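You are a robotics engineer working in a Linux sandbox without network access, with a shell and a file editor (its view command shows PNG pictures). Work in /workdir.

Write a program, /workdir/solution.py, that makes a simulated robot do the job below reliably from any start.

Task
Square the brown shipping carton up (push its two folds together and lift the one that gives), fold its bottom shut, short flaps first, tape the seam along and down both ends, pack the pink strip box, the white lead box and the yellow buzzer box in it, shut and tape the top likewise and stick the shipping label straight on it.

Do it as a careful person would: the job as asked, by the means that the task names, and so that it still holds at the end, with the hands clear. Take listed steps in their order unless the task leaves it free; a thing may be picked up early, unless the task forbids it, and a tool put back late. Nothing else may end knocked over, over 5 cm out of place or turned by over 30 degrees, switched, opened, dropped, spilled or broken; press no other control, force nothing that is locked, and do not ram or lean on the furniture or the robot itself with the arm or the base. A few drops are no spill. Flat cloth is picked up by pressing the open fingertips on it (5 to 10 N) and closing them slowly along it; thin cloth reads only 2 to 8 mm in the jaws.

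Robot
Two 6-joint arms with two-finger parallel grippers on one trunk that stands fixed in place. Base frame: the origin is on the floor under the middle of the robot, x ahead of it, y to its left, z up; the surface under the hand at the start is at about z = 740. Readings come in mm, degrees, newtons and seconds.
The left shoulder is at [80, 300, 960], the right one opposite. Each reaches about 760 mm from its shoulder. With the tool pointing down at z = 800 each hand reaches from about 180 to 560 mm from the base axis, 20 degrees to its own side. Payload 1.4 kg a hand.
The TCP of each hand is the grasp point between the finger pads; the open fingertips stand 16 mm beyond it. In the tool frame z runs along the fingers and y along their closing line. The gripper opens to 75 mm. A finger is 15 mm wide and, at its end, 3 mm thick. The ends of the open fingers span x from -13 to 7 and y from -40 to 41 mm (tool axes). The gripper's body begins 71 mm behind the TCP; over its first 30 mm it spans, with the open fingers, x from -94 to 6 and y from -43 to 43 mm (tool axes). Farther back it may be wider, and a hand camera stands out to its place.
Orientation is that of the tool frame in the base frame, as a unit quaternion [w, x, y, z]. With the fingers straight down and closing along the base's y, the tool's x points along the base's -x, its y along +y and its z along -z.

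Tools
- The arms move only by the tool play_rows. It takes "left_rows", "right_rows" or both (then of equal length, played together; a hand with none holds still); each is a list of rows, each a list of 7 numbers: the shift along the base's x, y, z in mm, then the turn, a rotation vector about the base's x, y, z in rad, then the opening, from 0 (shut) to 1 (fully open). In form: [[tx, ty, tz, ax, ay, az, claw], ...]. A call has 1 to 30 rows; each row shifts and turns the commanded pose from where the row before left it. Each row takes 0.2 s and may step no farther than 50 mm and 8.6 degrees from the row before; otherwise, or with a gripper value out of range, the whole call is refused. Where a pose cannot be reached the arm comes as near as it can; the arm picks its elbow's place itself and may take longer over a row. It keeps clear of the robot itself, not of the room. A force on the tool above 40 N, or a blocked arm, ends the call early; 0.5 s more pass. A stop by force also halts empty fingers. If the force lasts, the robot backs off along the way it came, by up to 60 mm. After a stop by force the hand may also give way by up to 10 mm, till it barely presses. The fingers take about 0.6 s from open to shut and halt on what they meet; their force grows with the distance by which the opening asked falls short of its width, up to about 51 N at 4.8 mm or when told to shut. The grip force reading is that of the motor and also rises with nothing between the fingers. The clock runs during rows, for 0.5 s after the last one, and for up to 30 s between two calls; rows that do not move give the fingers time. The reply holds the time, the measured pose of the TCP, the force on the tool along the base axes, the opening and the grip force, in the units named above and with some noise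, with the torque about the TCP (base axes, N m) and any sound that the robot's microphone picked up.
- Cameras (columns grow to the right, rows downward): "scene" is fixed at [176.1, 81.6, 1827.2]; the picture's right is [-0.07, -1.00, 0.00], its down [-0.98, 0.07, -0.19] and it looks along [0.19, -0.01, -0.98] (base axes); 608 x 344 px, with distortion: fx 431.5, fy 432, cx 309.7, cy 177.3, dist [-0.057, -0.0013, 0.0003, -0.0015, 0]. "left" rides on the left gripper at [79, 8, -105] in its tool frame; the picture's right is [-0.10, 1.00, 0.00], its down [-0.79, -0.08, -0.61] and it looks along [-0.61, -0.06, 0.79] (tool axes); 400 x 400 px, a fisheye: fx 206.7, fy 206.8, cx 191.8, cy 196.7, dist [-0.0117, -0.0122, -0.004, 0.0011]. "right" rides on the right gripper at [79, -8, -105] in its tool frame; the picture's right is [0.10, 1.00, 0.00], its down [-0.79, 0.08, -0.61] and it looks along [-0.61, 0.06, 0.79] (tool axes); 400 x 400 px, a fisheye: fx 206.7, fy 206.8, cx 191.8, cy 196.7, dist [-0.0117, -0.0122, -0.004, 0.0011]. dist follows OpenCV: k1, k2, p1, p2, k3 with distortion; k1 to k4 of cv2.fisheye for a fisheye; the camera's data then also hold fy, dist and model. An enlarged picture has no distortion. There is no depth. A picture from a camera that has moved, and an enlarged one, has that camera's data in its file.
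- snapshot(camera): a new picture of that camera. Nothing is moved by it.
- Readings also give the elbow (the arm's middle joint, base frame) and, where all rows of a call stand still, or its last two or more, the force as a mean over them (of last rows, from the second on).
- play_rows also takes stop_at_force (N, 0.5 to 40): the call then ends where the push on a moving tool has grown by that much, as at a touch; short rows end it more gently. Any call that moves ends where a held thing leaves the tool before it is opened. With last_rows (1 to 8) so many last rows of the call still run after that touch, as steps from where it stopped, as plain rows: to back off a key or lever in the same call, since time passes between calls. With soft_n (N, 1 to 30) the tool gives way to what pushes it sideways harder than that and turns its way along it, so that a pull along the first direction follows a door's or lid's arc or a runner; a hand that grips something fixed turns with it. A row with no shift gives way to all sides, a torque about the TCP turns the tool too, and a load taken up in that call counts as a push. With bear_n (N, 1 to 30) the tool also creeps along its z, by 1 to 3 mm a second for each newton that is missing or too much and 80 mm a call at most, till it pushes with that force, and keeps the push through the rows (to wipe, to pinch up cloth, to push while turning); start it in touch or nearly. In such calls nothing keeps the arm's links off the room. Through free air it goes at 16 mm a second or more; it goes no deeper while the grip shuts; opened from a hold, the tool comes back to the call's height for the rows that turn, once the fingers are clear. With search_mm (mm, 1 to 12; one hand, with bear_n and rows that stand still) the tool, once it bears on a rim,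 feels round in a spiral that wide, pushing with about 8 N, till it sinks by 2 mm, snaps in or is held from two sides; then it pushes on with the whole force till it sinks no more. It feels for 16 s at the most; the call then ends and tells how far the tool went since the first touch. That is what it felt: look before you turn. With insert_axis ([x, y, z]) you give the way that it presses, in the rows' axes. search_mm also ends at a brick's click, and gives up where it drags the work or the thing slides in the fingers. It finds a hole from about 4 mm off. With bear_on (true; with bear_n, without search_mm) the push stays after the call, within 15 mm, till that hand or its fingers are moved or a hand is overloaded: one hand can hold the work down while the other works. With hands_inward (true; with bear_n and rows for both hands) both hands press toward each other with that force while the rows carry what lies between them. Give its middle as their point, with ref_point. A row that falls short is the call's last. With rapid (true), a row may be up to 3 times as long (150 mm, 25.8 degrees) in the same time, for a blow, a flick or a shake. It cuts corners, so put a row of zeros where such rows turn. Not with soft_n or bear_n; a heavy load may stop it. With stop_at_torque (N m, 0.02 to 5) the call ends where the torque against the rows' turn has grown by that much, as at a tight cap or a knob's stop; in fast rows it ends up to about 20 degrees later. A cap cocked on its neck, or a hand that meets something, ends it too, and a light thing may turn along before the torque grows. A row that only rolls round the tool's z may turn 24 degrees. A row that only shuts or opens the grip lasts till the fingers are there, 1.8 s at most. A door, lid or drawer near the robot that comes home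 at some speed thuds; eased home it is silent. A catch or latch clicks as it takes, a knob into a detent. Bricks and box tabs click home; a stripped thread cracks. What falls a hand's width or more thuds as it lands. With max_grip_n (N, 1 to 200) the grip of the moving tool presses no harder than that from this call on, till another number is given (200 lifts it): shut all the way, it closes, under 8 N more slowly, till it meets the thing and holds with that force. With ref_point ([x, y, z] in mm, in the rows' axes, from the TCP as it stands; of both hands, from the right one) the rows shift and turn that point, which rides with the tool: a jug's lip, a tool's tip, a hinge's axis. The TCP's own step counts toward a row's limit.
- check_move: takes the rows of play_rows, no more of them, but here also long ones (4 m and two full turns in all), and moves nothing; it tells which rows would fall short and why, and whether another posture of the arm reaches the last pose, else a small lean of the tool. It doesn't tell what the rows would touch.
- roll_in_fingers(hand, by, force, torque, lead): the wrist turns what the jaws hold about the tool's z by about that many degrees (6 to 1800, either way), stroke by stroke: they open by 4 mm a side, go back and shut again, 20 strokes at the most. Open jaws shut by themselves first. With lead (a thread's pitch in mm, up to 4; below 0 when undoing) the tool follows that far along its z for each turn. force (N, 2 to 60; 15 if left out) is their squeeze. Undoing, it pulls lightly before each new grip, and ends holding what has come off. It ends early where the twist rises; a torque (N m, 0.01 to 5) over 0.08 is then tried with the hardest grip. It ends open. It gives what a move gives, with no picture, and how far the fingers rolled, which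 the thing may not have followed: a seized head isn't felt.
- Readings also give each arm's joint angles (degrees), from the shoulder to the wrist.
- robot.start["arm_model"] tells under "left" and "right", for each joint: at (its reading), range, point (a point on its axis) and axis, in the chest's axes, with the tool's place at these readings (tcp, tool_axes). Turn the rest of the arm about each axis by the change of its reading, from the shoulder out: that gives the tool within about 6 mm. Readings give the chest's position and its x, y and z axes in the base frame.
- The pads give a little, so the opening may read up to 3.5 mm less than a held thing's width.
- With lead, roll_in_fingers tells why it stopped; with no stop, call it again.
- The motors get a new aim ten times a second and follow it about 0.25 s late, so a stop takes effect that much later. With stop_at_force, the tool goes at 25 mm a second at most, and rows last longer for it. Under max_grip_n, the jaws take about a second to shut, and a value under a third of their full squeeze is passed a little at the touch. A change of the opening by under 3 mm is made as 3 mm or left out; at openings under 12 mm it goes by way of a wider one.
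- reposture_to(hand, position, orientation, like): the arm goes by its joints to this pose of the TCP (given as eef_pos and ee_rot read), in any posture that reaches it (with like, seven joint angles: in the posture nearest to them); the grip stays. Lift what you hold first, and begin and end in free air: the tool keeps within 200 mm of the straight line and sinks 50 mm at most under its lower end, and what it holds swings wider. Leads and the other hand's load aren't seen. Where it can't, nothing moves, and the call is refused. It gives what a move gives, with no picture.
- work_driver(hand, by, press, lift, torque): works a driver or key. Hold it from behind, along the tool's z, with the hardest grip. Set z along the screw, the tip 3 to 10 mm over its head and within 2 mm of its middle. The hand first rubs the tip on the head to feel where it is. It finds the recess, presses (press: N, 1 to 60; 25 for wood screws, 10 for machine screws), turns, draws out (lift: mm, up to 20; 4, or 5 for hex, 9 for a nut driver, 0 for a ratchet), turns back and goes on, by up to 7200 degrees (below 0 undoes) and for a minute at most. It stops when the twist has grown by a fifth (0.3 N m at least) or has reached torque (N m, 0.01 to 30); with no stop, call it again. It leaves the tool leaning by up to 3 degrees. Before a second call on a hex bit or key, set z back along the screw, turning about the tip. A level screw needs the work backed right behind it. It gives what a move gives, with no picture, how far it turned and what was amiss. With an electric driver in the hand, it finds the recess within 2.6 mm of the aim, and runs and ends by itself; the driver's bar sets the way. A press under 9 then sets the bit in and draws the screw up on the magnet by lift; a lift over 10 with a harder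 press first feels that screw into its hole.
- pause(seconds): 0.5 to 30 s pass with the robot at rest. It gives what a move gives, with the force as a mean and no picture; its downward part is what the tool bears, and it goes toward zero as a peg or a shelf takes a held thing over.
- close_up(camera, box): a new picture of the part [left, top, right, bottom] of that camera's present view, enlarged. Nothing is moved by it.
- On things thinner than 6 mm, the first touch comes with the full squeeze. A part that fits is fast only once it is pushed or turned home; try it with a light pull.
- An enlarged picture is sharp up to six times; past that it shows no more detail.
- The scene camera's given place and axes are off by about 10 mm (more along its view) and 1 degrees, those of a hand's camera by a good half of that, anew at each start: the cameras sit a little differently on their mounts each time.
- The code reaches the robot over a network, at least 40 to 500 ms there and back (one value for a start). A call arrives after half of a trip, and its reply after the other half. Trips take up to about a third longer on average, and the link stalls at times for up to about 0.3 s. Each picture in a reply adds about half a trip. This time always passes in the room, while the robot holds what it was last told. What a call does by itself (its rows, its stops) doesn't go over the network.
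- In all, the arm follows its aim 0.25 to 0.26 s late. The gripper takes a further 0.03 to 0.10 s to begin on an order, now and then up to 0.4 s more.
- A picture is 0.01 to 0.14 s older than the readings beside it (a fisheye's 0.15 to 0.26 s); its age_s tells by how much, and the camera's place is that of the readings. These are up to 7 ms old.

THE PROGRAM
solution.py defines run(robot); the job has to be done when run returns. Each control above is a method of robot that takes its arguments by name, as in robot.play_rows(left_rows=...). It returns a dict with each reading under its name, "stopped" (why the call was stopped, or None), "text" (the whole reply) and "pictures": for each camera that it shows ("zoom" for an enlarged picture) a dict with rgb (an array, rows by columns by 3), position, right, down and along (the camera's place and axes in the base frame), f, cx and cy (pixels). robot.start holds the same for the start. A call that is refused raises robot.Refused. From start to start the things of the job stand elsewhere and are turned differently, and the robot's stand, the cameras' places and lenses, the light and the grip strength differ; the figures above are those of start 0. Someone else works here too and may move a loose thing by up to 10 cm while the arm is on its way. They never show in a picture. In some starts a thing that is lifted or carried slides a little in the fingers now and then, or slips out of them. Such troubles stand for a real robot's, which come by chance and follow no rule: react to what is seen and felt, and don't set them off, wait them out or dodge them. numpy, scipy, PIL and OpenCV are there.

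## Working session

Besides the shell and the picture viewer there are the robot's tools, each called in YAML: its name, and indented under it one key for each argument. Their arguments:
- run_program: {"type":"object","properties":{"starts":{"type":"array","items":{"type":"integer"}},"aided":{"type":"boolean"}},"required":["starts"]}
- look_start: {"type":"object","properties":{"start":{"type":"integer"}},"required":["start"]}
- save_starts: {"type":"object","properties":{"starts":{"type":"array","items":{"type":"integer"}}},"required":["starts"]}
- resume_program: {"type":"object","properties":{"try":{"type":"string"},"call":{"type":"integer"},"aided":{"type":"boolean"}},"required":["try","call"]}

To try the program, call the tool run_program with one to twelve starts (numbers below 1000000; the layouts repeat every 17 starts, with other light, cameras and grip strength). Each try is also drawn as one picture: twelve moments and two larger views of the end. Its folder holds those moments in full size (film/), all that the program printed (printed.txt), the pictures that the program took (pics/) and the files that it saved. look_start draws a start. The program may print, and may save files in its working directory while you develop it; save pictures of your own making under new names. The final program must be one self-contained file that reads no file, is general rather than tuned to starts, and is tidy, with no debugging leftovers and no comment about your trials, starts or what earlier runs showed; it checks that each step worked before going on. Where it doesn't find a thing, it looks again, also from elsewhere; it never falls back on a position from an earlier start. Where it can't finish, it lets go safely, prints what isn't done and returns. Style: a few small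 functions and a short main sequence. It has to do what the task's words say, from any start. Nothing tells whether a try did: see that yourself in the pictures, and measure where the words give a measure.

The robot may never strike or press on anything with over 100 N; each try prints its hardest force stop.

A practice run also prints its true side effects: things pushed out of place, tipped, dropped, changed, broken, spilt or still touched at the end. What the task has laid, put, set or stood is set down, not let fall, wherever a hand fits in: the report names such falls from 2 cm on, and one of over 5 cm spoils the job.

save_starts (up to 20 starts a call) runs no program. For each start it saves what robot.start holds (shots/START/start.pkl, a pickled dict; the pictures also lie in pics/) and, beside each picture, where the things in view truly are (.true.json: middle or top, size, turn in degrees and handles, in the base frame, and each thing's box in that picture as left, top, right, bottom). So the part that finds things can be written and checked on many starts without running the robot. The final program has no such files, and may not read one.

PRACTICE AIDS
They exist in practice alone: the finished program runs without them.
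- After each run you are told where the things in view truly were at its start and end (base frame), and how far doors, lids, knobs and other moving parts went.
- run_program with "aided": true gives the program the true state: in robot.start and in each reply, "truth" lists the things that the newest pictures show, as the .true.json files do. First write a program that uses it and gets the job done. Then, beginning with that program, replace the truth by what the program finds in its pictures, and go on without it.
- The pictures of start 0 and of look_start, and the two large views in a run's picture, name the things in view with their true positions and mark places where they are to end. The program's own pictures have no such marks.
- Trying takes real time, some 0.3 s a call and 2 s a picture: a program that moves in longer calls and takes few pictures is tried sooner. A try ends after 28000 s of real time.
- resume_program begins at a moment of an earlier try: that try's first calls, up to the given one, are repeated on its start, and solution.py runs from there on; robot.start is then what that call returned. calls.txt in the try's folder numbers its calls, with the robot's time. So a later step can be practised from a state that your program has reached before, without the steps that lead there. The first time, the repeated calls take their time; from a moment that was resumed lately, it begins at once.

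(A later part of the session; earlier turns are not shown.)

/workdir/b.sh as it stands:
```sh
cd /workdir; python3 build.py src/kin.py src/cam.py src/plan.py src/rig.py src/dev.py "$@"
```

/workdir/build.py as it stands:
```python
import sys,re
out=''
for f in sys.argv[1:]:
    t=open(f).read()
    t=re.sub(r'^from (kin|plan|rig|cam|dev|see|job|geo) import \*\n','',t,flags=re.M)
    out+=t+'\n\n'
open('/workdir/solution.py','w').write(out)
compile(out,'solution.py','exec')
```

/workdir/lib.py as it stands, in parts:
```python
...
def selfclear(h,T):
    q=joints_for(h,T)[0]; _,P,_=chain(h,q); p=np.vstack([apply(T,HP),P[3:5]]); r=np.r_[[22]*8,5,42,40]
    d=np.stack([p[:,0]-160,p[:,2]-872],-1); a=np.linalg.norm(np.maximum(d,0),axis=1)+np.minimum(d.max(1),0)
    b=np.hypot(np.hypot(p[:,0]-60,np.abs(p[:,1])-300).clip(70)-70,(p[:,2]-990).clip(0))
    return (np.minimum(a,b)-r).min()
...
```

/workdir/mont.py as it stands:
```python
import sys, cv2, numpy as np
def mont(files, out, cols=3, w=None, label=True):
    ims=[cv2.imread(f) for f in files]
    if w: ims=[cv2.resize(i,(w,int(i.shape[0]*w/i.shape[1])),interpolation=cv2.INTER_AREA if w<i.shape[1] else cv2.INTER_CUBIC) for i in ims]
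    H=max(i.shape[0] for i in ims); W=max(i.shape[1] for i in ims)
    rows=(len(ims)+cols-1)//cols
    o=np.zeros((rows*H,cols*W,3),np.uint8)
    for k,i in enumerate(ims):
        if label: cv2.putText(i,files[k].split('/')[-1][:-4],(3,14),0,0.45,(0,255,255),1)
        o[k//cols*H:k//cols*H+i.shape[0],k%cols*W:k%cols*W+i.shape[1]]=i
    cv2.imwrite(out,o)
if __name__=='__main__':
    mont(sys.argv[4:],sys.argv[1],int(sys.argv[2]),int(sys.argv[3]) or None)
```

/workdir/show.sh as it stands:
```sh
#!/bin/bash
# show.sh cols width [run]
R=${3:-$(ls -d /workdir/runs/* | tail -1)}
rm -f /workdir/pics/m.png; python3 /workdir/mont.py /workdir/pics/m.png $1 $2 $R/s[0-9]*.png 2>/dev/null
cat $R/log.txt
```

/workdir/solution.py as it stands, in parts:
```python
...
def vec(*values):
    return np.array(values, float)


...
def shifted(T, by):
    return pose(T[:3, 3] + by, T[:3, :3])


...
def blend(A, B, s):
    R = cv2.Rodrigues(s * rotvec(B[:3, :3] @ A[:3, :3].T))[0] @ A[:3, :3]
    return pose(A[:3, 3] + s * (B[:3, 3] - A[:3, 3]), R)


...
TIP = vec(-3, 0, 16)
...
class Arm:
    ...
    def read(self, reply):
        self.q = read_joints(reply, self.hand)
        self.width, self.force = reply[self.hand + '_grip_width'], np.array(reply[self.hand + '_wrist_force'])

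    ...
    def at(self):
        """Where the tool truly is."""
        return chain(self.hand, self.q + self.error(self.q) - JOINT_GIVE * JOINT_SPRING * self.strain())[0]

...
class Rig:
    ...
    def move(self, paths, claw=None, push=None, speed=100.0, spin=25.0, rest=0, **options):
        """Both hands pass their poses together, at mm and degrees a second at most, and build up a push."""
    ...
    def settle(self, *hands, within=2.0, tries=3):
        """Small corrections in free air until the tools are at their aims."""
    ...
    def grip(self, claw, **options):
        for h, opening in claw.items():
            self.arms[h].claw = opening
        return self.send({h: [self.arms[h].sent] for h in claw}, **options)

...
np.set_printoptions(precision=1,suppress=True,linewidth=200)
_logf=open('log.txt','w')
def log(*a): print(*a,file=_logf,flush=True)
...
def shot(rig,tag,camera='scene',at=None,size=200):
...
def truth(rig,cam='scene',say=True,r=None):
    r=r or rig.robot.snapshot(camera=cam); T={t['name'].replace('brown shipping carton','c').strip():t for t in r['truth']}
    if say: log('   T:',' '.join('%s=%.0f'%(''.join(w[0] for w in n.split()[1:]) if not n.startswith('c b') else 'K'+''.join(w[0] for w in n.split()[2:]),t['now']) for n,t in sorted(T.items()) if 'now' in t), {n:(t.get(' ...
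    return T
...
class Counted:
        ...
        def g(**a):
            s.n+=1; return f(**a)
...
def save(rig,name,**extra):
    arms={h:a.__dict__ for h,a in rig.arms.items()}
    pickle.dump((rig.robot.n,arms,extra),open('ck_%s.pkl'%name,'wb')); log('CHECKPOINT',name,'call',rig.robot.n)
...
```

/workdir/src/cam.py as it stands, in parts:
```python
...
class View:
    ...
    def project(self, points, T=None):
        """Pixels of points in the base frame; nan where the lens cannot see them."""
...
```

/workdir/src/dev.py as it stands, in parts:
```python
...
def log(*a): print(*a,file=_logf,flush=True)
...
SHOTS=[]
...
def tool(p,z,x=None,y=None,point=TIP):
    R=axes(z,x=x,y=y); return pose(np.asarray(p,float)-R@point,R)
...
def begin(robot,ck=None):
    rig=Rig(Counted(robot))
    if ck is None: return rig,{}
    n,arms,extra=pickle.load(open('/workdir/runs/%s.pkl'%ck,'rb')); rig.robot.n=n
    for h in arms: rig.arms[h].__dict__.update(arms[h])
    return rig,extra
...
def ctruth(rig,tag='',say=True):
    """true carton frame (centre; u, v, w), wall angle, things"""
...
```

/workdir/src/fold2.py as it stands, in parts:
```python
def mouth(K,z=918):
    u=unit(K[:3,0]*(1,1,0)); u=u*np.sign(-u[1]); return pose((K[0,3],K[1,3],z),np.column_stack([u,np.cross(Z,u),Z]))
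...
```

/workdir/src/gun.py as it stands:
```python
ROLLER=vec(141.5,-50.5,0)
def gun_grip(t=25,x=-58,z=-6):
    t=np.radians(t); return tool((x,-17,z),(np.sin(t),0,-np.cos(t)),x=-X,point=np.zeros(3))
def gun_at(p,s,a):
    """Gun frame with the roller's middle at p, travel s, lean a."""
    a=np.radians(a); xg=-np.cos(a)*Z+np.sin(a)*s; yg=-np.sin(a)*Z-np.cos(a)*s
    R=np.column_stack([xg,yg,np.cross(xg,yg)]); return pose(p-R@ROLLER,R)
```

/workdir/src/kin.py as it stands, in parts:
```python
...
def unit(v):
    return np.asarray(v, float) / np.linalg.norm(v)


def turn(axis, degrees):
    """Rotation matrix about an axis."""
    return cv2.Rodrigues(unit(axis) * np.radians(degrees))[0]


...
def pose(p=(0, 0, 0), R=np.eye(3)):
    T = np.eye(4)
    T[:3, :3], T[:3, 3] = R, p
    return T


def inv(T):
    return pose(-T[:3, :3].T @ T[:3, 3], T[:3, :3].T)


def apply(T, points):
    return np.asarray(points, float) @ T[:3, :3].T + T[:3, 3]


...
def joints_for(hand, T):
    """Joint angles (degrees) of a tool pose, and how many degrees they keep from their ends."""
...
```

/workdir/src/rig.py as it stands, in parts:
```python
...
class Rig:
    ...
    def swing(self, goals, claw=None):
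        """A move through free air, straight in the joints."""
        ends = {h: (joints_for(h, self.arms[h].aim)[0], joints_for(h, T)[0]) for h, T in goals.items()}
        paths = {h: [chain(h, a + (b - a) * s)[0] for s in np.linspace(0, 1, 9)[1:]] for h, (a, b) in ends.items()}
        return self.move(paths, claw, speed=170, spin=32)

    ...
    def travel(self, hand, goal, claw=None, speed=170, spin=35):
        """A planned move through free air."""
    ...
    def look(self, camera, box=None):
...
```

View /workdir/pics/m.png

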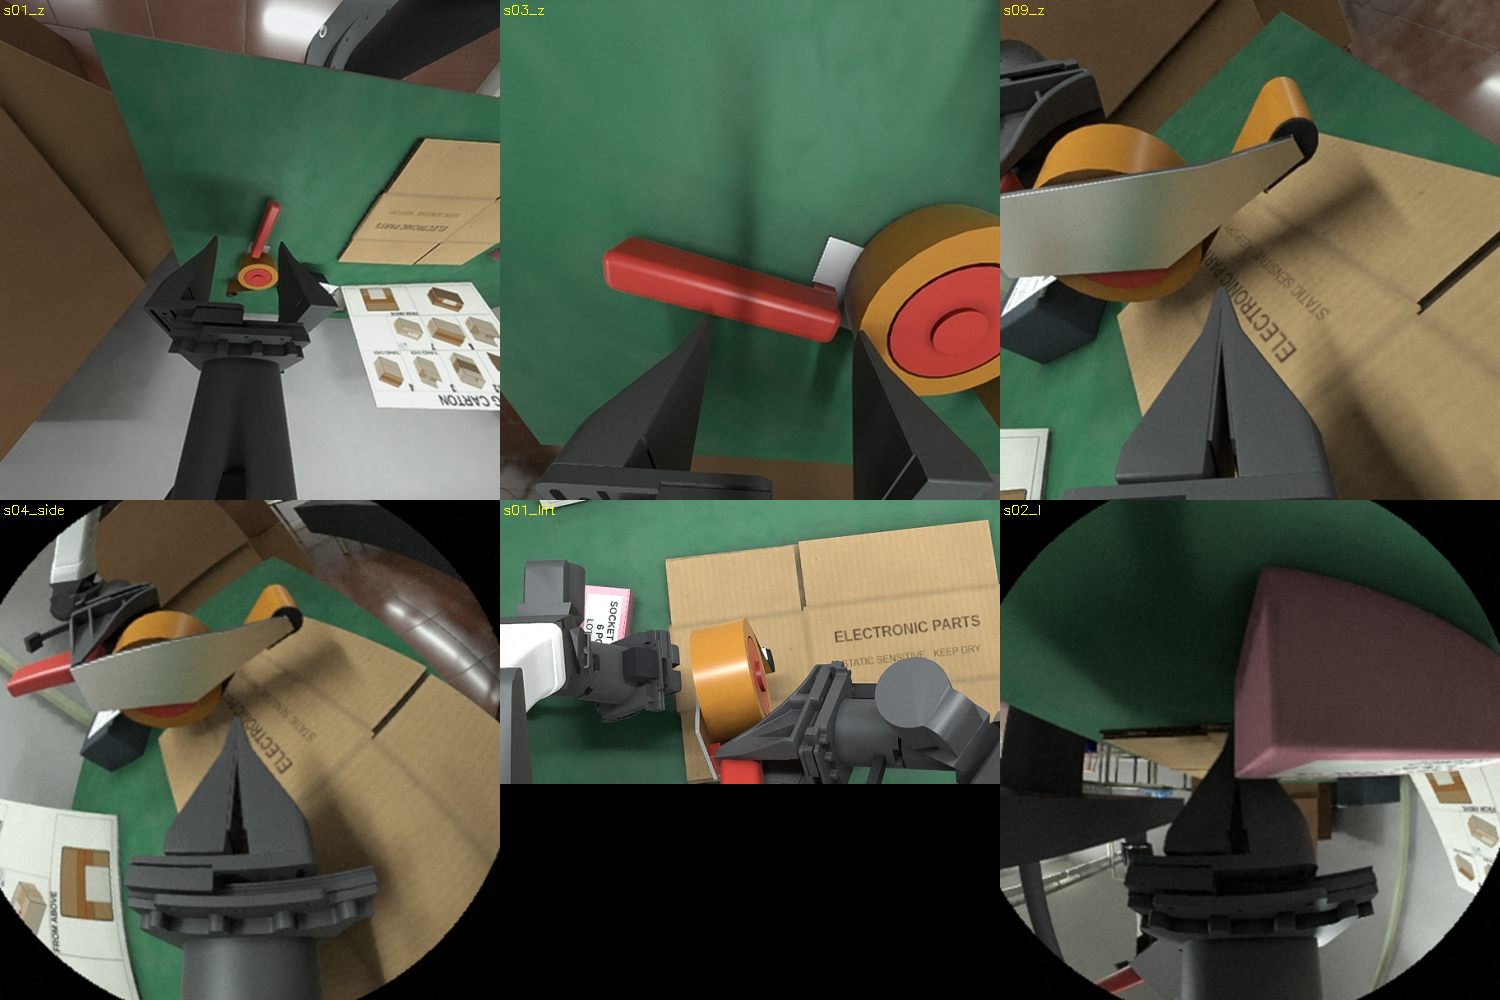

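```bash
cd /workdir; cat > src/e23.py <<'E'
def aim_cam(p,frm,up):
    """right-hand tool pose whose camera sits at frm and looks at p"""
    C=pose((79,-8,-105),np.column_stack([unit((.1,1,0)),unit((-.79,.08,-.61)),unit((-.61,.06,.79))])); u,_,vt=np.linalg.svd(C[:3,:3]); C[:3,:3]=u@vt
    z=unit(p-frm); x=unit(np.cross(-up,z)); return pose(frm,np.column_stack([x,np.cross(z,x),z]))@inv(C)
def zoom(rig,tag,p,size):
    v=rig.look('right'); c=v.project(p); r=size*v.f[0]/np.linalg.norm(p-v.T[:3,3]); v=rig.look('right',(c[0]-r,c[1]-r,c[0]+r,c[1]+r)); cv2.imwrite('s%02d_%s.png'%(len(SHOTS),tag),v.rgb[:,:,::-1]); SHOTS.append(v)
    pickle.dump([s.__dict__ for s in SHOTS],open('shots.pkl','wb'))
def run(robot):
    rig,ex=begin(robot,'067_start0/ck_shut'); ctruth(rig); G=pose((542,-391,769),turn(Z,-10)); nose=apply(G,(120,-40,0))
    rig.blocks['gun']=(G,(160,70,35))
    for k,(p,z,x) in enumerate((((600,-440,850),(0.55,0,-1),(-1,0,0)),((600,-540,830),(0.5,0.1,-1),(0,-1,0)),((600,-370,850),(0.5,-0.2,-1),(0,1,0)))):
        T=tool(p,z,x=x); log(joints_for('right',T)); rig.travel('right',T,1); zoom(rig,'n%d'%k,nose,75)
    v=rig.look('scene',(160,0,370,115)); cv2.imwrite('s09_leaf.png',v.rgb[:,:,::-1])
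E
./b.sh src/fold2.py src/fold3.py src/gun.py src/e23.py
```

```text
(no output)
```

resume_program:
  try: "067_start0"
  call: 153
  aided: true

```text
start 0: the program ran to its end; ended at 214 s after 11 calls; force stops 0; side effects: ship carton back bottom is still touched; ship carton front bottom is still touched; picture: runs/068_start0/film.png
truly, at the start (base frame, mm): pink strip box middle [420.0, 270.0, 758.0], turned 171.0 degrees; brown shipping carton inside top [348.0, 84.0, 818.0], turned -87.0 degrees; white lead box middle [317.0, 406.0, 759.0], turned -175.0 degrees; yellow buzzer box middle [477.0, 471.0, 757.0], turned 65.0 degrees; shipping label middle [613.0, -229.0, 815.0], turned -101.0 degrees; brown shipping carton back bottom flap middle [311.0, -68.0, 751.0], turned to 0.0 degrees (shut 90.0, open 0.0); brown shipping carton front bottom flap middle [303.0, 81.0, 742.0], turned to 0.0 degrees (shut 90.0, open 0.0); brown shipping carton left bottom flap middle [306.0, 117.0, 748.0], turned to 0.0 degrees (shut 90.0, open 0.0); brown shipping carton back wall middle [400.0, -64.0, 751.0], turned to 178.0 degrees (shut 90.0, open 0.0); brown shipping carton left wall middle [390.0, 121.0, 748.0], turned to 2.0 degrees (shut 90.0, open 0.0); brown shipping carton back top flap middle [489.0, -59.0, 751.0], turned to 0.0 degrees (shut 90.0, open 0.0); brown shipping carton front top flap middle [481.0, 91.0, 742.0], turned to 0.0 degrees (shut 90.0, open 0.0); brown shipping carton left top flap middle [475.0, 126.0, 748.0], turned to 0.0 degrees (shut 90.0, open 0.0)
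truly, at the end (base frame, mm): brown shipping carton middle [317.0, -46.0, 866.0], turned -83.0 degrees; pink strip box middle [420.0, 270.0, 758.0], turned 171.0 degrees; brown shipping carton inside top [393.0, -37.0, 911.0], turned -83.0 degrees; white lead box middle [317.0, 406.0, 759.0], turned -175.0 degrees; yellow buzzer box middle [477.0, 471.0, 757.0], turned 65.0 degrees; shipping label middle [613.0, -229.0, 815.0], turned -101.0 degrees; brown shipping carton left bottom flap middle [384.0, 32.0, 913.0], turned to 90.0 degrees (shut 90.0, open 0.0); brown shipping carton left wall middle [381.0, 71.0, 866.0], turned to 87.4 degrees (shut 90.0, open 0.0); red tape gun middle [542.0, -391.0, 769.0], turned -10.0 degrees; brown shipping carton front bottom flap middle [355.0, -42.0, 917.0], turned to 90.3 degrees (shut 90.0, open 0.0); brown shipping carton back bottom flap middle [432.0, -39.0, 917.0], turned to 90.3 degrees (shut 90.0, open 0.0); brown shipping carton left top flap middle [381.0, 71.0, 781.0], turned to -1.2 degrees (shut 90.0, open 0.0); label feeder middle [638.0, -234.0, 777.0], turned -101.0 degrees; brown shipping carton back wall middle [470.0, -35.0, 866.0], turned to 92.6 degrees (shut 90.0, open 0.0); brown shipping carton right bottom flap middle [404.0, -114.0, 913.0], turned to 90.0 degrees (shut 90.0, open 0.0); brown shipping carton front top flap middle [316.0, -46.0, 778.0], turned to -0.8 degrees (shut 90.0, open 0.0)
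truly, parts that move: brown shipping carton back bottom flap turns from 90 (shut) to 0 (open) degrees: 0 at the start, 0 to 90.3 on the way, 90.3 at the end; brown shipping carton front bottom flap turns from 90 (shut) to 0 (open) degrees: 0 at the start, -6.2 to 90.3 on the way, 90.3 at the end; brown shipping carton left bottom flap turns from 90 (shut) to 0 (open) degrees: 0 at the start, 0 to 90 on the way, 90 at the end; brown shipping carton back wall turns from 90 (shut) to 0 (open) degrees: 178 at the start, 92.3 to 178 on the way, 92.6 at the end; brown shipping carton left wall turns from 90 (shut) to 0 (open) degrees: 2 at the start, 2 to 87.7 on the way, 87.4 at the end; brown shipping carton back top flap turns from 90 (shut) to 0 (open) degrees: 0 at the start, -0.4 to 2.4 on the way, 2.4 at the end; brown shipping carton front top flap turns from 90 (shut) to 0 (open) degrees: 0 at the start, -0.8 to 4.6 on the way, -0.8 at the end; brown shipping carton left top flap turns from 90 (shut) to 0 (open) degrees: 0 at the start, -1.3 to 0 on the way, -1.2 at the end
```

```bash
cd /workdir; ./show.sh 2 700
```

```text
    th=87 bB=90 bT=2 fB=90 lB=90 lT=-1 rB=90 | c [393.5 -40.4 866.3] yaw -83.5 uz -0.00 v [ 0.  0. -1.] 
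(array([-16. ,  50.3,  61.1,  40.7,   7.6, -14.1]), np.float64(45.120914456309784))
(array([ -25.2,   53.1,   63.2,   41.5,   15.7, -113.3]), np.float64(4.672326991183397))
(array([-9.7, 39.9, 82.3, 30. , -5.7, 81.3]), np.float64(36.73534334004681))
```

View /workdir/pics/m.png

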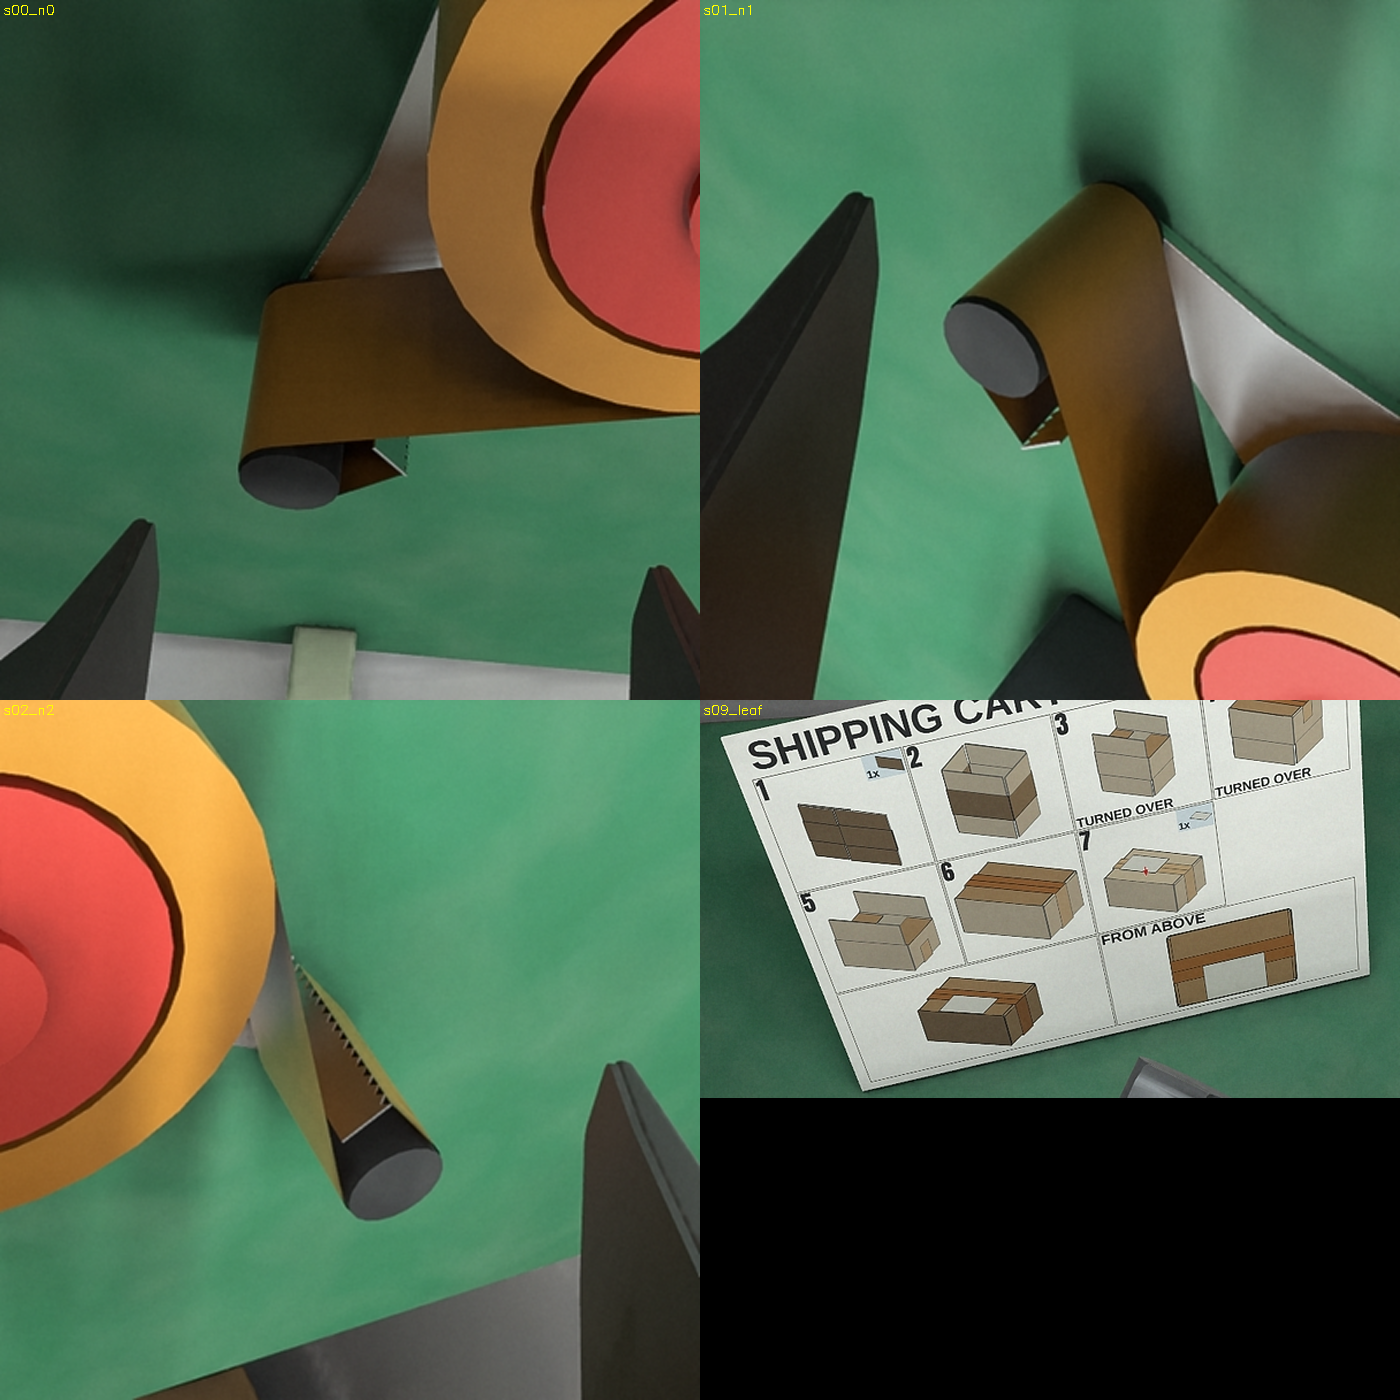

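```bash
cd /workdir; cat > src/gun.py <<'E'
ROLLER=vec(141.5,-50.5,0)
GRIP_A=tool((-58,-17,-6),(np.sin(.44),0,-np.cos(.44)),x=-X,point=np.zeros(3))
GRIP_B=tool((-38,-17,-5),-Z,x=X,point=np.zeros(3))
GUN_BALLS=[(-135,-17,0,22),(-95,-17,0,22),(-50,-17,0,25),(36,8,0,62),(100,-30,0,36),(138,-48,0,32)]
def carry_gun(arm,H):
    I=inv(H); arm.weight,arm.weight_at,arm.point=4.7,apply(I,(20,-5,0)),apply(I,ROLLER); arm.held=[(*apply(I,b[:3]),b[3]) for b in GUN_BALLS]
def drop_load(arm): arm.weight,arm.point,arm.held=0.0,TIP,()
def gun_at(p,s,a):
    """Gun frame with the roller's middle at p, travel s, lean a."""
    a=np.radians(a); xg=-np.cos(a)*Z+np.sin(a)*s; yg=-np.sin(a)*Z-np.cos(a)*s
    R=np.column_stack([xg,yg,np.cross(xg,yg)]); return pose(p-R@ROLLER,R)
def gunlog(rig,H,tag,cam='scene'):
    T=truth(rig,cam,False); g=T.get('red tape gun'); R=rig.arms['right']; G=R.at()@inv(H)
    log(tag,'gun',g and (g['centre'],g['yaw'],g['tilt']),'mine',G[:3,3],'roller',apply(G,ROLLER),'err',apply(R.at(),R.point)-apply(R.aim,R.point),'F',R.force,[(n,{k:v for k,v in t.items() if k not in('name','box')}) for n,t in T.items() if 'tape' in n and 'gun' not in n],[l for l in rig.reply['text'].split('\n') if 'sound' in l or 'hear' in l]); return g
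def pick_gun(rig,G,H):
    R=rig.arms['right']; rig.travel('right',shifted(G@H,75*Z),0.75); rig.settle('right'); rig.move({'right':G@H},speed=60); rig.settle('right'); rig.grip({'right':0}); carry_gun(R,H)
    rig.move({'right':shifted(G@H,40*Z)},speed=50)
def put_gun(rig,G,H):
    R=rig.arms['right']; rig.move({'right':shifted(G@H,25*Z)},speed=80); rig.settle('right'); rig.move({'right':shifted(G@H,-2*Z)},speed=30); drop_load(R); rig.move({'right':G@H}); rig.grip({'right':.75}); rig.move({'right':shifted(G@H,75*Z)})
E
cat > src/e23.py <<'E'
def run(robot):
    rig,ex=begin(robot,'067_start0/ck_shut'); K,th,T=ctruth(rig); S=mouth(K); G=pose((542,-391,769),turn(Z,-10)); R=rig.arms['right']
    pick_gun(rig,G,GRIP_A); gunlog(rig,GRIP_A,'A','right')
    G2=pose((375,-370,769),turn(Z,58)); rig.move({'right':[shifted(blend(G,G2,s)@GRIP_A,40*Z) for s in (.25,.5,.75,1)]}); put_gun(rig,G2,GRIP_A); g=gunlog(rig,GRIP_A,'put','right')
    G2=pose(g['centre'],turn(Z,g['yaw'])); log(joints_for('right',G2@GRIP_B)); rig.blocks['gun']=(G2,(160,70,32))
    pick_gun(rig,G2,GRIP_B); del rig.blocks['gun']; gunlog(rig,GRIP_B,'B','right'); rig.move({'right':shifted(R.aim,100*Z)})
    P=gun_at(apply(S,(165,0,-20)),-S[:3,0],22)@GRIP_B; log(joints_for('right',P))
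    rig.travel('right',P); rig.settle('right'); gunlog(rig,GRIP_B,'ready'); shot(rig,'ready',at=(380,-100,900),size=220); shot(rig,'ready','right'); K,th,T=ctruth(rig); save(rig,'ready',S=mouth(K))
E
./b.sh src/fold2.py src/fold3.py src/gun.py src/e23.py;  python3 - <<'E'
from lib import *
exec(open('solution.py').read().replace("open('log.txt','w')","open('/dev/null','w')"))
S=pose((393,-40,918),turn(Z,-83.5))
for p,a in (((165,0,-20),22),((125,0,-48),22),((112,0,14),15),((0,0,14),0),((-112,0,14),-30),((-125,0,0),-60),((-125,0,-50),-60),((-125,0,-50),-35)):
    P=gun_at(apply(S,p),-S[:3,0],a)@GRIP_B; print(p,a,P[:3,3],joints_for('right',P),selfclear('right',P))
E
```

```text
(165, 0, -20) 22 [ 427.8 -301.  1051.9] (array([-10.1, -26.1, 154.3, -38.2,  16.6,  22. ]), np.float64(20.69794735353554)) 78.77727933050382
(125, 0, -48) 22 [ 423.2 -261.3 1023.9] (array([  1. , -23.6, 160.3, -46.7,   5.5,  22. ]), np.float64(14.661329177053886)) 51.288186199608504
(112, 0, 14) 15 [ 419.6 -229.  1096.7] (array([ 11.8, -32.7, 146.3, -23.6,  -5.3,  15. ]), np.float64(28.715399705945543)) 117.32146210862825
(0, 0, 14) 0 [ 401.8  -72.7 1111.5] (array([ 49.7, -14.4, 132. , -27.6, -43.2,  -0. ]), np.float64(42.996087139310816)) 167.93456197072308
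(-112, 0, 14) -30 [ 378.4  132.2 1104.2] (array([ 70.9,  27. ,  88.9, -25.9, -64.4, -30. ]), np.float64(23.59778176738122)) 171.4806987661593
(-125, 0, 0) -60 [ 368.1  222.6 1036.8] (array([ 75.6,  55.6,  59.7, -25.3, -69.1, -60. ]), np.float64(18.851393363806622)) 65.7727280985635
(-125, 0, -50) -60 [368.1 222.6 986.8] (array([ 75.6,  59.5,  63.9, -33.5, -69.1, -60. ]), np.float64(18.851393363806622)) 42.532932255765274
(-125, 0, -50) -35 [ 375.3  159.8 1034.3] (array([ 72.5,  37.9,  88.7, -36.6, -66. , -35. ]), np.float64(22.026664014472473)) 111.96125559192251
```

resume_program:
  try: "067_start0"
  call: 153
  aided: true

```text
start 0: the program ran to its end; ended at 249 s after 39 calls; force stops 0; side effects: ship carton back bottom is still touched; ship carton front bottom is still touched; tape gun is still touched; picture: runs/069_start0/film.png
truly, at the start (base frame, mm): pink strip box middle [420.0, 270.0, 758.0], turned 171.0 degrees; brown shipping carton inside top [348.0, 84.0, 818.0], turned -87.0 degrees; white lead box middle [317.0, 406.0, 759.0], turned -175.0 degrees; yellow buzzer box middle [477.0, 471.0, 757.0], turned 65.0 degrees; shipping label middle [613.0, -229.0, 815.0], turned -101.0 degrees; brown shipping carton back bottom flap middle [311.0, -68.0, 751.0], turned to 0.0 degrees (shut 90.0, open 0.0); brown shipping carton front bottom flap middle [303.0, 81.0, 742.0], turned to 0.0 degrees (shut 90.0, open 0.0); brown shipping carton left bottom flap middle [306.0, 117.0, 748.0], turned to 0.0 degrees (shut 90.0, open 0.0); brown shipping carton back wall middle [400.0, -64.0, 751.0], turned to 178.0 degrees (shut 90.0, open 0.0); brown shipping carton left wall middle [390.0, 121.0, 748.0], turned to 2.0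 degrees (shut 90.0, open 0.0); brown shipping carton back top flap middle [489.0, -59.0, 751.0], turned to 0.0 degrees (shut 90.0, open 0.0); brown shipping carton front top flap middle [481.0, 91.0, 742.0], turned to 0.0 degrees (shut 90.0, open 0.0); brown shipping carton left top flap middle [475.0, 126.0, 748.0], turned to 0.0 degrees (shut 90.0, open 0.0)
truly, at the end (base frame, mm): brown shipping carton middle [317.0, -47.0, 866.0], turned -83.0 degrees; pink strip box middle [420.0, 270.0, 758.0], turned 171.0 degrees; brown shipping carton inside top [393.0, -38.0, 911.0], turned -83.0 degrees; white lead box middle [317.0, 406.0, 759.0], turned -175.0 degrees; yellow buzzer box middle [477.0, 471.0, 757.0], turned 65.0 degrees; shipping label middle [613.0, -229.0, 815.0], turned -101.0 degrees; brown shipping carton left bottom flap middle [384.0, 32.0, 913.0], turned to 90.0 degrees (shut 90.0, open 0.0); red tape gun middle [436.0, -307.0, 1020.0], turned 92.0 degrees; brown shipping carton left wall middle [381.0, 70.0, 866.0], turned to 87.4 degrees (shut 90.0, open 0.0); brown shipping carton front bottom flap middle [355.0, -42.0, 917.0], turned to 90.3 degrees (shut 90.0, open 0.0); brown shipping carton back bottom flap middle [433.0, -40.0, 917.0], turned to 90.3 degrees (shut 90.0, open 0.0); brown shipping carton left top flap middle [381.0, 71.0, 781.0], turned to -1.2 degrees (shut 90.0, open 0.0); brown shipping carton back wall middle [471.0, -36.0, 866.0], turned to 92.6 degrees (shut 90.0, open 0.0); brown shipping carton right bottom flap middle [404.0, -114.0, 913.0], turned to 90.0 degrees (shut 90.0, open 0.0); brown shipping carton front top flap middle [317.0, -47.0, 778.0], turned to -0.9 degrees (shut 90.0, open 0.0); brown shipping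 carton right wall middle [407.0, -152.0, 866.0], turned to 87.4 degrees (shut 90.0, open 0.0)
truly, parts that move: brown shipping carton back bottom flap turns from 90 (shut) to 0 (open) degrees: 0 at the start, 0 to 90.3 on the way, 90.3 at the end; brown shipping carton front bottom flap turns from 90 (shut) to 0 (open) degrees: 0 at the start, 0 to 90.3 on the way, 90.3 at the end; brown shipping carton left bottom flap turns from 90 (shut) to 0 (open) degrees: 0 at the start, 0 to 90 on the way, 90 at the end; brown shipping carton back wall turns from 90 (shut) to 0 (open) degrees: 178 at the start, 92.6 to 178 on the way, 92.6 at the end; brown shipping carton left wall turns from 90 (shut) to 0 (open) degrees: 2 at the start, 2 to 87.4 on the way, 87.4 at the end; brown shipping carton back top flap turns from 90 (shut) to 0 (open) degrees: 0 at the start, 0 to 2.4 on the way, 2.4 at the end; brown shipping carton front top flap turns from 90 (shut) to 0 (open) degrees: 0 at the start, -0.9 to 0 on the way, -0.9 at the end; brown shipping carton left top flap turns from 90 (shut) to 0 (open) degrees: 0 at the start, -1.2 to 0 on the way, -1.2 at the end
```

```bash
cd /workdir; ./show.sh 2 600
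```

```text
    th=87 bB=90 bT=2 fB=90 lB=90 lT=-1 rB=90 | c [393.5 -40.4 866.3] yaw -83.5 uz -0.00 v [ 0.  0. -1.] 
A gun ([553.0, -389.0, 809.0], -10.0, 2) mine [ 550.1 -392.6  807.6] roller [ 679.9 -468.3  810.8] err [ 7.3 -3.   1.8] F [-0.9  0.1 -7.4] [] []
put gun ([384.0, -378.0, 769.0], 58.0, 0) mine [ 378.6 -373.1  842.6] roller [ 497.  -280.6  842.5] err [ 3.4 -3.2 -0.9] F [ 0.   0.1 -1.9] [] []
(array([-28. ,  31.5, 118. ,  30.5,   0. ,  94. ]), np.float64(23.956631370675865))
B gun ([394.0, -383.0, 806.0], 59.0, 1) mine [ 384.9 -378.2  805.6] roller [ 502.6 -284.8  806.4] err [ 0.8 -0.1 -2.6] F [ 1.1 -0.2 -7.4] [] []
(array([-10.1, -25.9, 154.2, -38.3,  16.6,  22. ]), np.float64(20.78667767269232))
ready gun ([436.0, -307.0, 1020.0], 92.0, 92) mine [ 423.9 -303.7 1010.4] roller [ 413.4 -205.4  897.3] err [ 1.2 -1.  -0.7] F [ 3.6 -1.7 -3. ] [] []
    th=87 bB=90 fB=90 lB=90 lT=-1 rB=90 | c [393.9 -41.3 866.3] yaw -83.4 uz -0.00 v [-0.  0. -1.] 
CHECKPOINT ready call 192
```

View /workdir/pics/m.png

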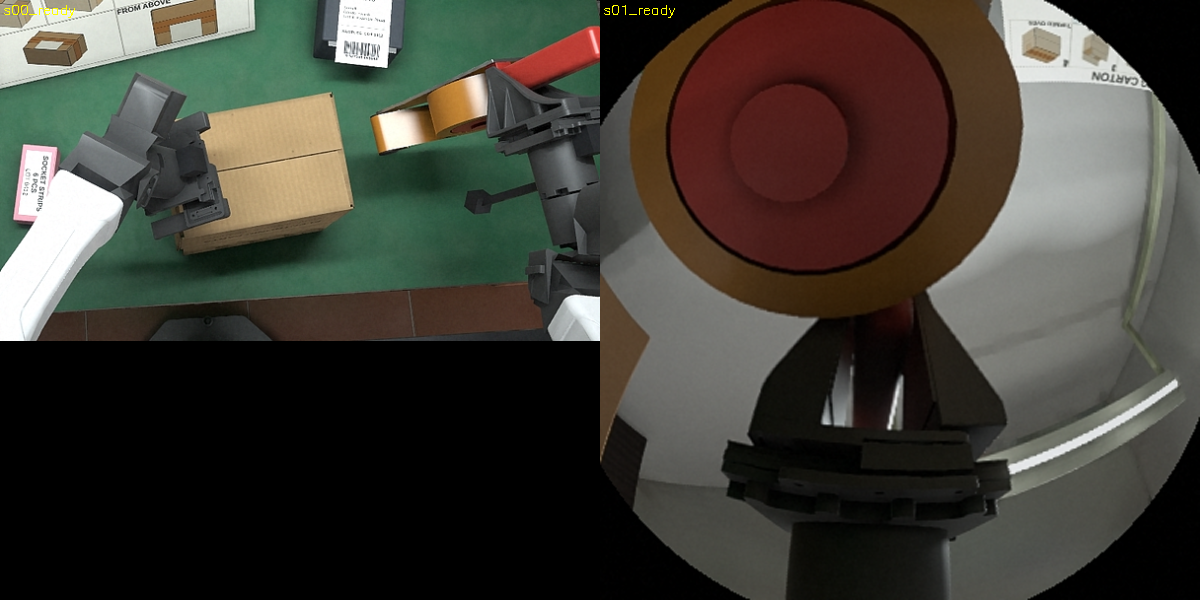

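```bash
cd /workdir; cat > src/e24.py <<'E'
def run(robot):
    rig,ex=begin(robot,'069_start0/ck_ready'); S=ex['S']; R=rig.arms['right']; u=S[:3,0]
    g=gunlog(rig,GRIP_B,'ready'); G=R.at()@inv(GRIP_B); G[:3,3]=g['centre']; H=inv(G)@R.at(); log(H[:3,3]); carry_gun(R,H)
    t=lambda uu,h,a:gun_at(apply(S,(uu,0,h)),-u,a)@H
    rig.move({'right':t(140,-48,25)}); rig.settle('right'); gunlog(rig,H,'near')
    rig.move({'right':t(125,-48,25)},push={'right':-5*u},speed=20); gunlog(rig,H,'touch'); ctruth(rig); shot(rig,'touch',at=(400,-150,900),size=100)
    rig.move({'right':t(125,-5,25)},speed=25); gunlog(rig,H,'up'); ctruth(rig)
    A=np.radians([20,45,70,90])
    rig.move({'right':[t(112+13*np.cos(a),13*np.sin(a),22) for a in A]},push={'right':[-(5+3*np.sin(a))*(u*np.cos(a)+Z*np.sin(a)) for a in A]},speed=20); gunlog(rig,H,'edge'); ctruth(rig); shot(rig,'edge',at=(400,-150,900),size=100)
    rig.move({'right':t(30,13,22)},speed=30); gunlog(rig,H,'top'); ctruth(rig); shot(rig,'top',at=(400,-100,900),size=120); save(rig,'half',S=S,H=H)
    rig.move({'right':t(20,50,0)},push={'right':0*Z},speed=30); gunlog(rig,H,'lift'); ctruth(rig); shot(rig,'lift',at=(400,-100,900),size=120); shot(rig,'l','left')
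E
./b.sh src/fold2.py src/fold3.py src/gun.py src/e24.py
```

```text
(no output)
```

resume_program:
  try: "069_start0"
  call: 192
  aided: true

```text
start 0: the program ran to its end; ended at 268 s after 26 calls; force stops 0; side effects: ship carton back bottom is still touched; ship carton front bottom is still touched; tape gun is still touched; picture: runs/070_start0/film.png
truly, at the start (base frame, mm): pink strip box middle [420.0, 270.0, 758.0], turned 171.0 degrees; brown shipping carton inside top [348.0, 84.0, 818.0], turned -87.0 degrees; white lead box middle [317.0, 406.0, 759.0], turned -175.0 degrees; yellow buzzer box middle [477.0, 471.0, 757.0], turned 65.0 degrees; shipping label middle [613.0, -229.0, 815.0], turned -101.0 degrees; brown shipping carton back bottom flap middle [311.0, -68.0, 751.0], turned to 0.0 degrees (shut 90.0, open 0.0); brown shipping carton front bottom flap middle [303.0, 81.0, 742.0], turned to 0.0 degrees (shut 90.0, open 0.0); brown shipping carton left bottom flap middle [306.0, 117.0, 748.0], turned to 0.0 degrees (shut 90.0, open 0.0); brown shipping carton back wall middle [400.0, -64.0, 751.0], turned to 178.0 degrees (shut 90.0, open 0.0); brown shipping carton left wall middle [390.0, 121.0, 748.0], turned to 2.0 degrees (shut 90.0, open 0.0); brown shipping carton back top flap middle [489.0, -59.0, 751.0], turned to 0.0 degrees (shut 90.0, open 0.0); brown shipping carton front top flap middle [481.0, 91.0, 742.0], turned to 0.0 degrees (shut 90.0, open 0.0); brown shipping carton left top flap middle [475.0, 126.0, 748.0], turned to 0.0 degrees (shut 90.0, open 0.0)
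truly, at the end (base frame, mm): brown shipping carton middle [317.0, -47.0, 866.0], turned -83.0 degrees; pink strip box middle [420.0, 270.0, 758.0], turned 171.0 degrees; brown shipping carton inside top [394.0, -38.0, 911.0], turned -83.0 degrees; white lead box middle [317.0, 406.0, 759.0], turned -175.0 degrees; yellow buzzer box middle [477.0, 471.0, 757.0], turned 65.0 degrees; shipping label middle [613.0, -229.0, 815.0], turned -101.0 degrees; brown shipping carton left bottom flap middle [384.0, 32.0, 913.0], turned to 90.0 degrees (shut 90.0, open 0.0); red tape gun middle [399.0, -107.0, 1110.0], turned 43.0 degrees; brown shipping carton left wall middle [381.0, 70.0, 866.0], turned to 87.4 degrees (shut 90.0, open 0.0); brown shipping carton front bottom flap middle [355.0, -42.0, 917.0], turned to 90.3 degrees (shut 90.0, open 0.0); brown shipping carton back bottom flap middle [433.0, -40.0, 917.0], turned to 90.3 degrees (shut 90.0, open 0.0); brown shipping carton left top flap middle [381.0, 71.0, 781.0], turned to -1.2 degrees (shut 90.0, open 0.0); brown shipping carton back wall middle [471.0, -36.0, 866.0], turned to 92.6 degrees (shut 90.0, open 0.0); brown shipping carton front top flap middle [317.0, -47.0, 778.0], turned to -0.9 degrees (shut 90.0, open 0.0); leaflet middle [710.0, 144.0, 873.0], turned -80.0 degrees; label feeder middle [638.0, -234.0, 777.0], turned -101.0 degrees
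truly, parts that move: brown shipping carton back bottom flap turns from 90 (shut) to 0 (open) degrees: 0 at the start, 0 to 90.3 on the way, 90.3 at the end; brown shipping carton front bottom flap turns from 90 (shut) to 0 (open) degrees: 0 at the start, 0 to 90.3 on the way, 90.3 at the end; brown shipping carton left bottom flap turns from 90 (shut) to 0 (open) degrees: 0 at the start, 0 to 90 on the way, 90 at the end; brown shipping carton back wall turns from 90 (shut) to 0 (open) degrees: 178 at the start, 92.6 to 178 on the way, 92.6 at the end; brown shipping carton left wall turns from 90 (shut) to 0 (open) degrees: 2 at the start, 2 to 87.4 on the way, 87.4 at the end; brown shipping carton back top flap turns from 90 (shut) to 0 (open) degrees: 0 at the start, 0 to 2.4 on the way, 2.4 at the end; brown shipping carton front top flap turns from 90 (shut) to 0 (open) degrees: 0 at the start, -0.9 to 0 on the way, -0.9 at the end; brown shipping carton left top flap turns from 90 (shut) to 0 (open) degrees: 0 at the start, -1.2 to 0 on the way, -1.2 at the end
```

```bash
cd /workdir; ./show.sh 3 500
```

```text
ready gun ([436.0, -307.0, 1020.0], 92.0, 92) mine [ 423.9 -303.7 1010.4] roller [ 413.4 -205.4  897.3] err [ 1.2 -1.  -0.7] F [ 3.6 -1.7 -3. ] [] []
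[-27.5 -17.9   6.7]
near gun ([422.0, -284.0, 975.0], 94.0, 92) mine [ 422.2 -285.4  977.1] roller [ 410.9 -180.4  870.2] err [ 1.  -0.   0.2] F [ 0.1  0.8 -1.6] [] []
touch gun ([422.0, -270.0, 980.0], 92.0, 92) mine [ 422.3 -269.8  981.8] roller [ 410.9 -165.4  874.4] err [2.7 0.1 4.4] F [ 3.5 -6.9 -4.6] [] ['heard: rip']
    th=87 bB=90 fB=90 lB=90 lT=-1 rB=90 | c [394.  -41.3 866.3] yaw -83.3 uz -0.00 v [-0.  0. -1.] 
up gun ([415.0, -243.0, 1033.0], 96.0, 93) mine [ 416.3 -243.6 1033. ] roller [ 397.4 -132.7  933.5] err [-10.8  32.8  20.5] F [ 0.2  0.  -6.1] [] ['heard: rip, rip']
    th=87 bB=90 bT=2 fB=90 lB=90 lT=-1 rB=90 | c [394.  -41.4 866.4] yaw -83.4 uz 0.00 v [-0. -0. -1.] 
edge gun ([413.0, -242.0, 1039.0], 99.0, 90) mine [ 413.8 -241.9 1039.6] roller [ 396.2 -138.6  931.9] err [-10.5  14.    0.9] F [0.2 0.  1.3] [] []
    th=87 bB=90 bT=2 fB=90 lB=90 lT=-1 rB=90 | c [394.  -41.4 866.4] yaw -83.4 uz 0.00 v [-0. -0. -1.] 
top gun ([410.0, -171.0, 1044.0], 93.0, 91) mine [ 411.9 -171.8 1045.7] roller [403.2 -72.5 933.3] err [ 5.9 -1.4  2.3] F [-1.7 -2.6  3.6] [] ['heard: rip, rip']
    th=87 bB=90 fB=90 lB=90 lT=-1 rB=90 | c [394.  -41.3 866.3] yaw -83.3 uz -0.00 v [-0.  0. -1.] 
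CHECKPOINT half call 213
lift gun ([399.0, -107.0, 1110.0], 45.0, 91) mine [ 402.1 -109.9 1110.1] roller [397.  -58.1 969.1] err [0.8 3.1 1.1] F [-2.  -2.7 -7.1] [] []
    th=87 bB=90 bT=2 fB=90 lB=90 lT=-1 rB=90 | c [394.  -41.4 866.4] yaw -83.4 uz 0.00 v [-0. -0. -1.] 
```

View /workdir/pics/m.png

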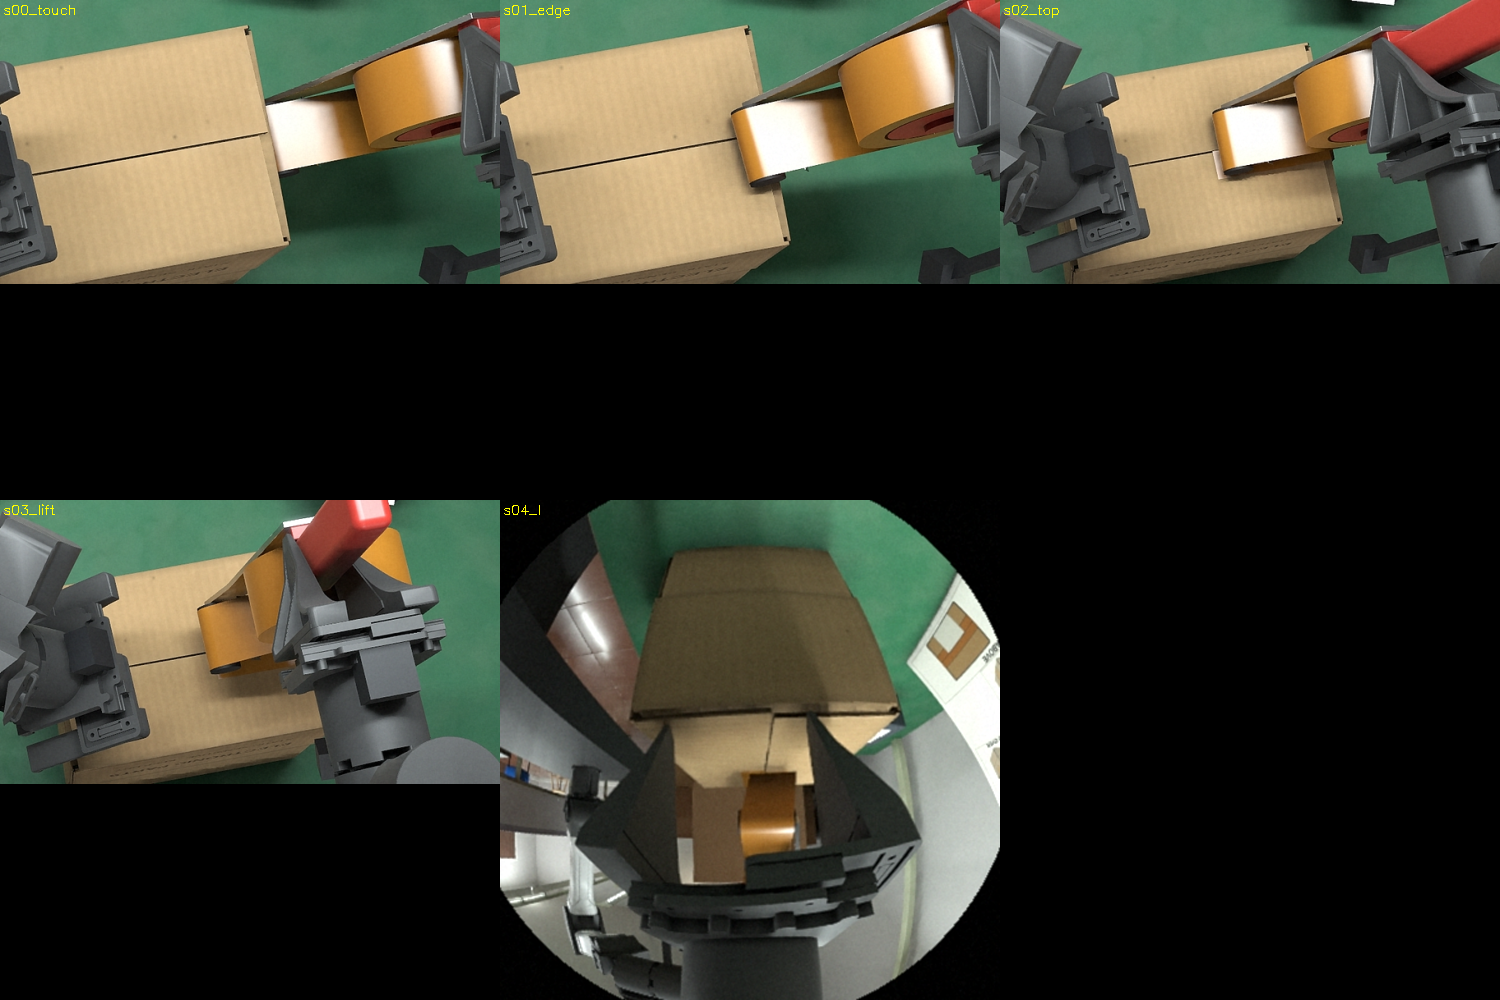

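```bash
cd /workdir; cat > src/e24.py <<'E'
def run(robot):
    rig,ex=begin(robot,'070_start0/ck_half'); S,H=ex['S'],ex['H']; L,R=rig.arms['left'],rig.arms['right']; u=S[:3,0]
    t=lambda uu,h,a:gun_at(apply(S,(uu,0,h)),-u,a)@H
    rig.move({'right':t(0,13,22)},speed=30)
    rig.move({'left':[shifted(L.aim,25*Z-10*u),shifted(L.aim,40*Z-100*u)]},push={'left':0*Z}); ctruth(rig,'left off')
    rig.swing({'left':tool((400,330,800),(0.3,-0.3,-1),x=(0,1,0))})
    rig.move({'right':[t(-50,13,0),t(-100,13,-25)]},speed=30); gunlog(rig,H,'end'); ctruth(rig); shot(rig,'end',at=(400,0,900),size=160)
    A=np.radians([20,45,70,90])
    rig.move({'right':[t(-112-13*np.sin(a),13*np.cos(a),g) for a,g in zip(A,(-35,-45,-55,-60))]},push={'right':[f*(u*np.sin(a)-Z*np.cos(a)) for a,f in zip(A,(4,2,1.5,1.5))]},speed=20); gunlog(rig,H,'edge'); ctruth(rig)
    rig.move({'right':t(-125,-75,-60)},speed=25); gunlog(rig,H,'down'); ctruth(rig); shot(rig,'down',at=(400,0,900),size=160); shot(rig,'down','left'); save(rig,'down',S=S,H=H)
    for g,o in ((-45,0),(-32,6),(-20,12)):
        rig.move({'right':t(-125-o,-75,g)},spin=12); gunlog(rig,H,'tilt %d'%g); ctruth(rig)
    shot(rig,'tilt','left')
    rig.move({'right':t(-150,-95,-20)},push={'right':0*Z},speed=30); gunlog(rig,H,'pull'); ctruth(rig)
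    rig.move({'right':t(-190,-60,-20)},speed=30); gunlog(rig,H,'away'); ctruth(rig); shot(rig,'away',at=(400,0,900),size=160); shot(rig,'away','left')
E
./b.sh src/fold2.py src/fold3.py src/gun.py src/e24.py
```

```text
(no output)
```

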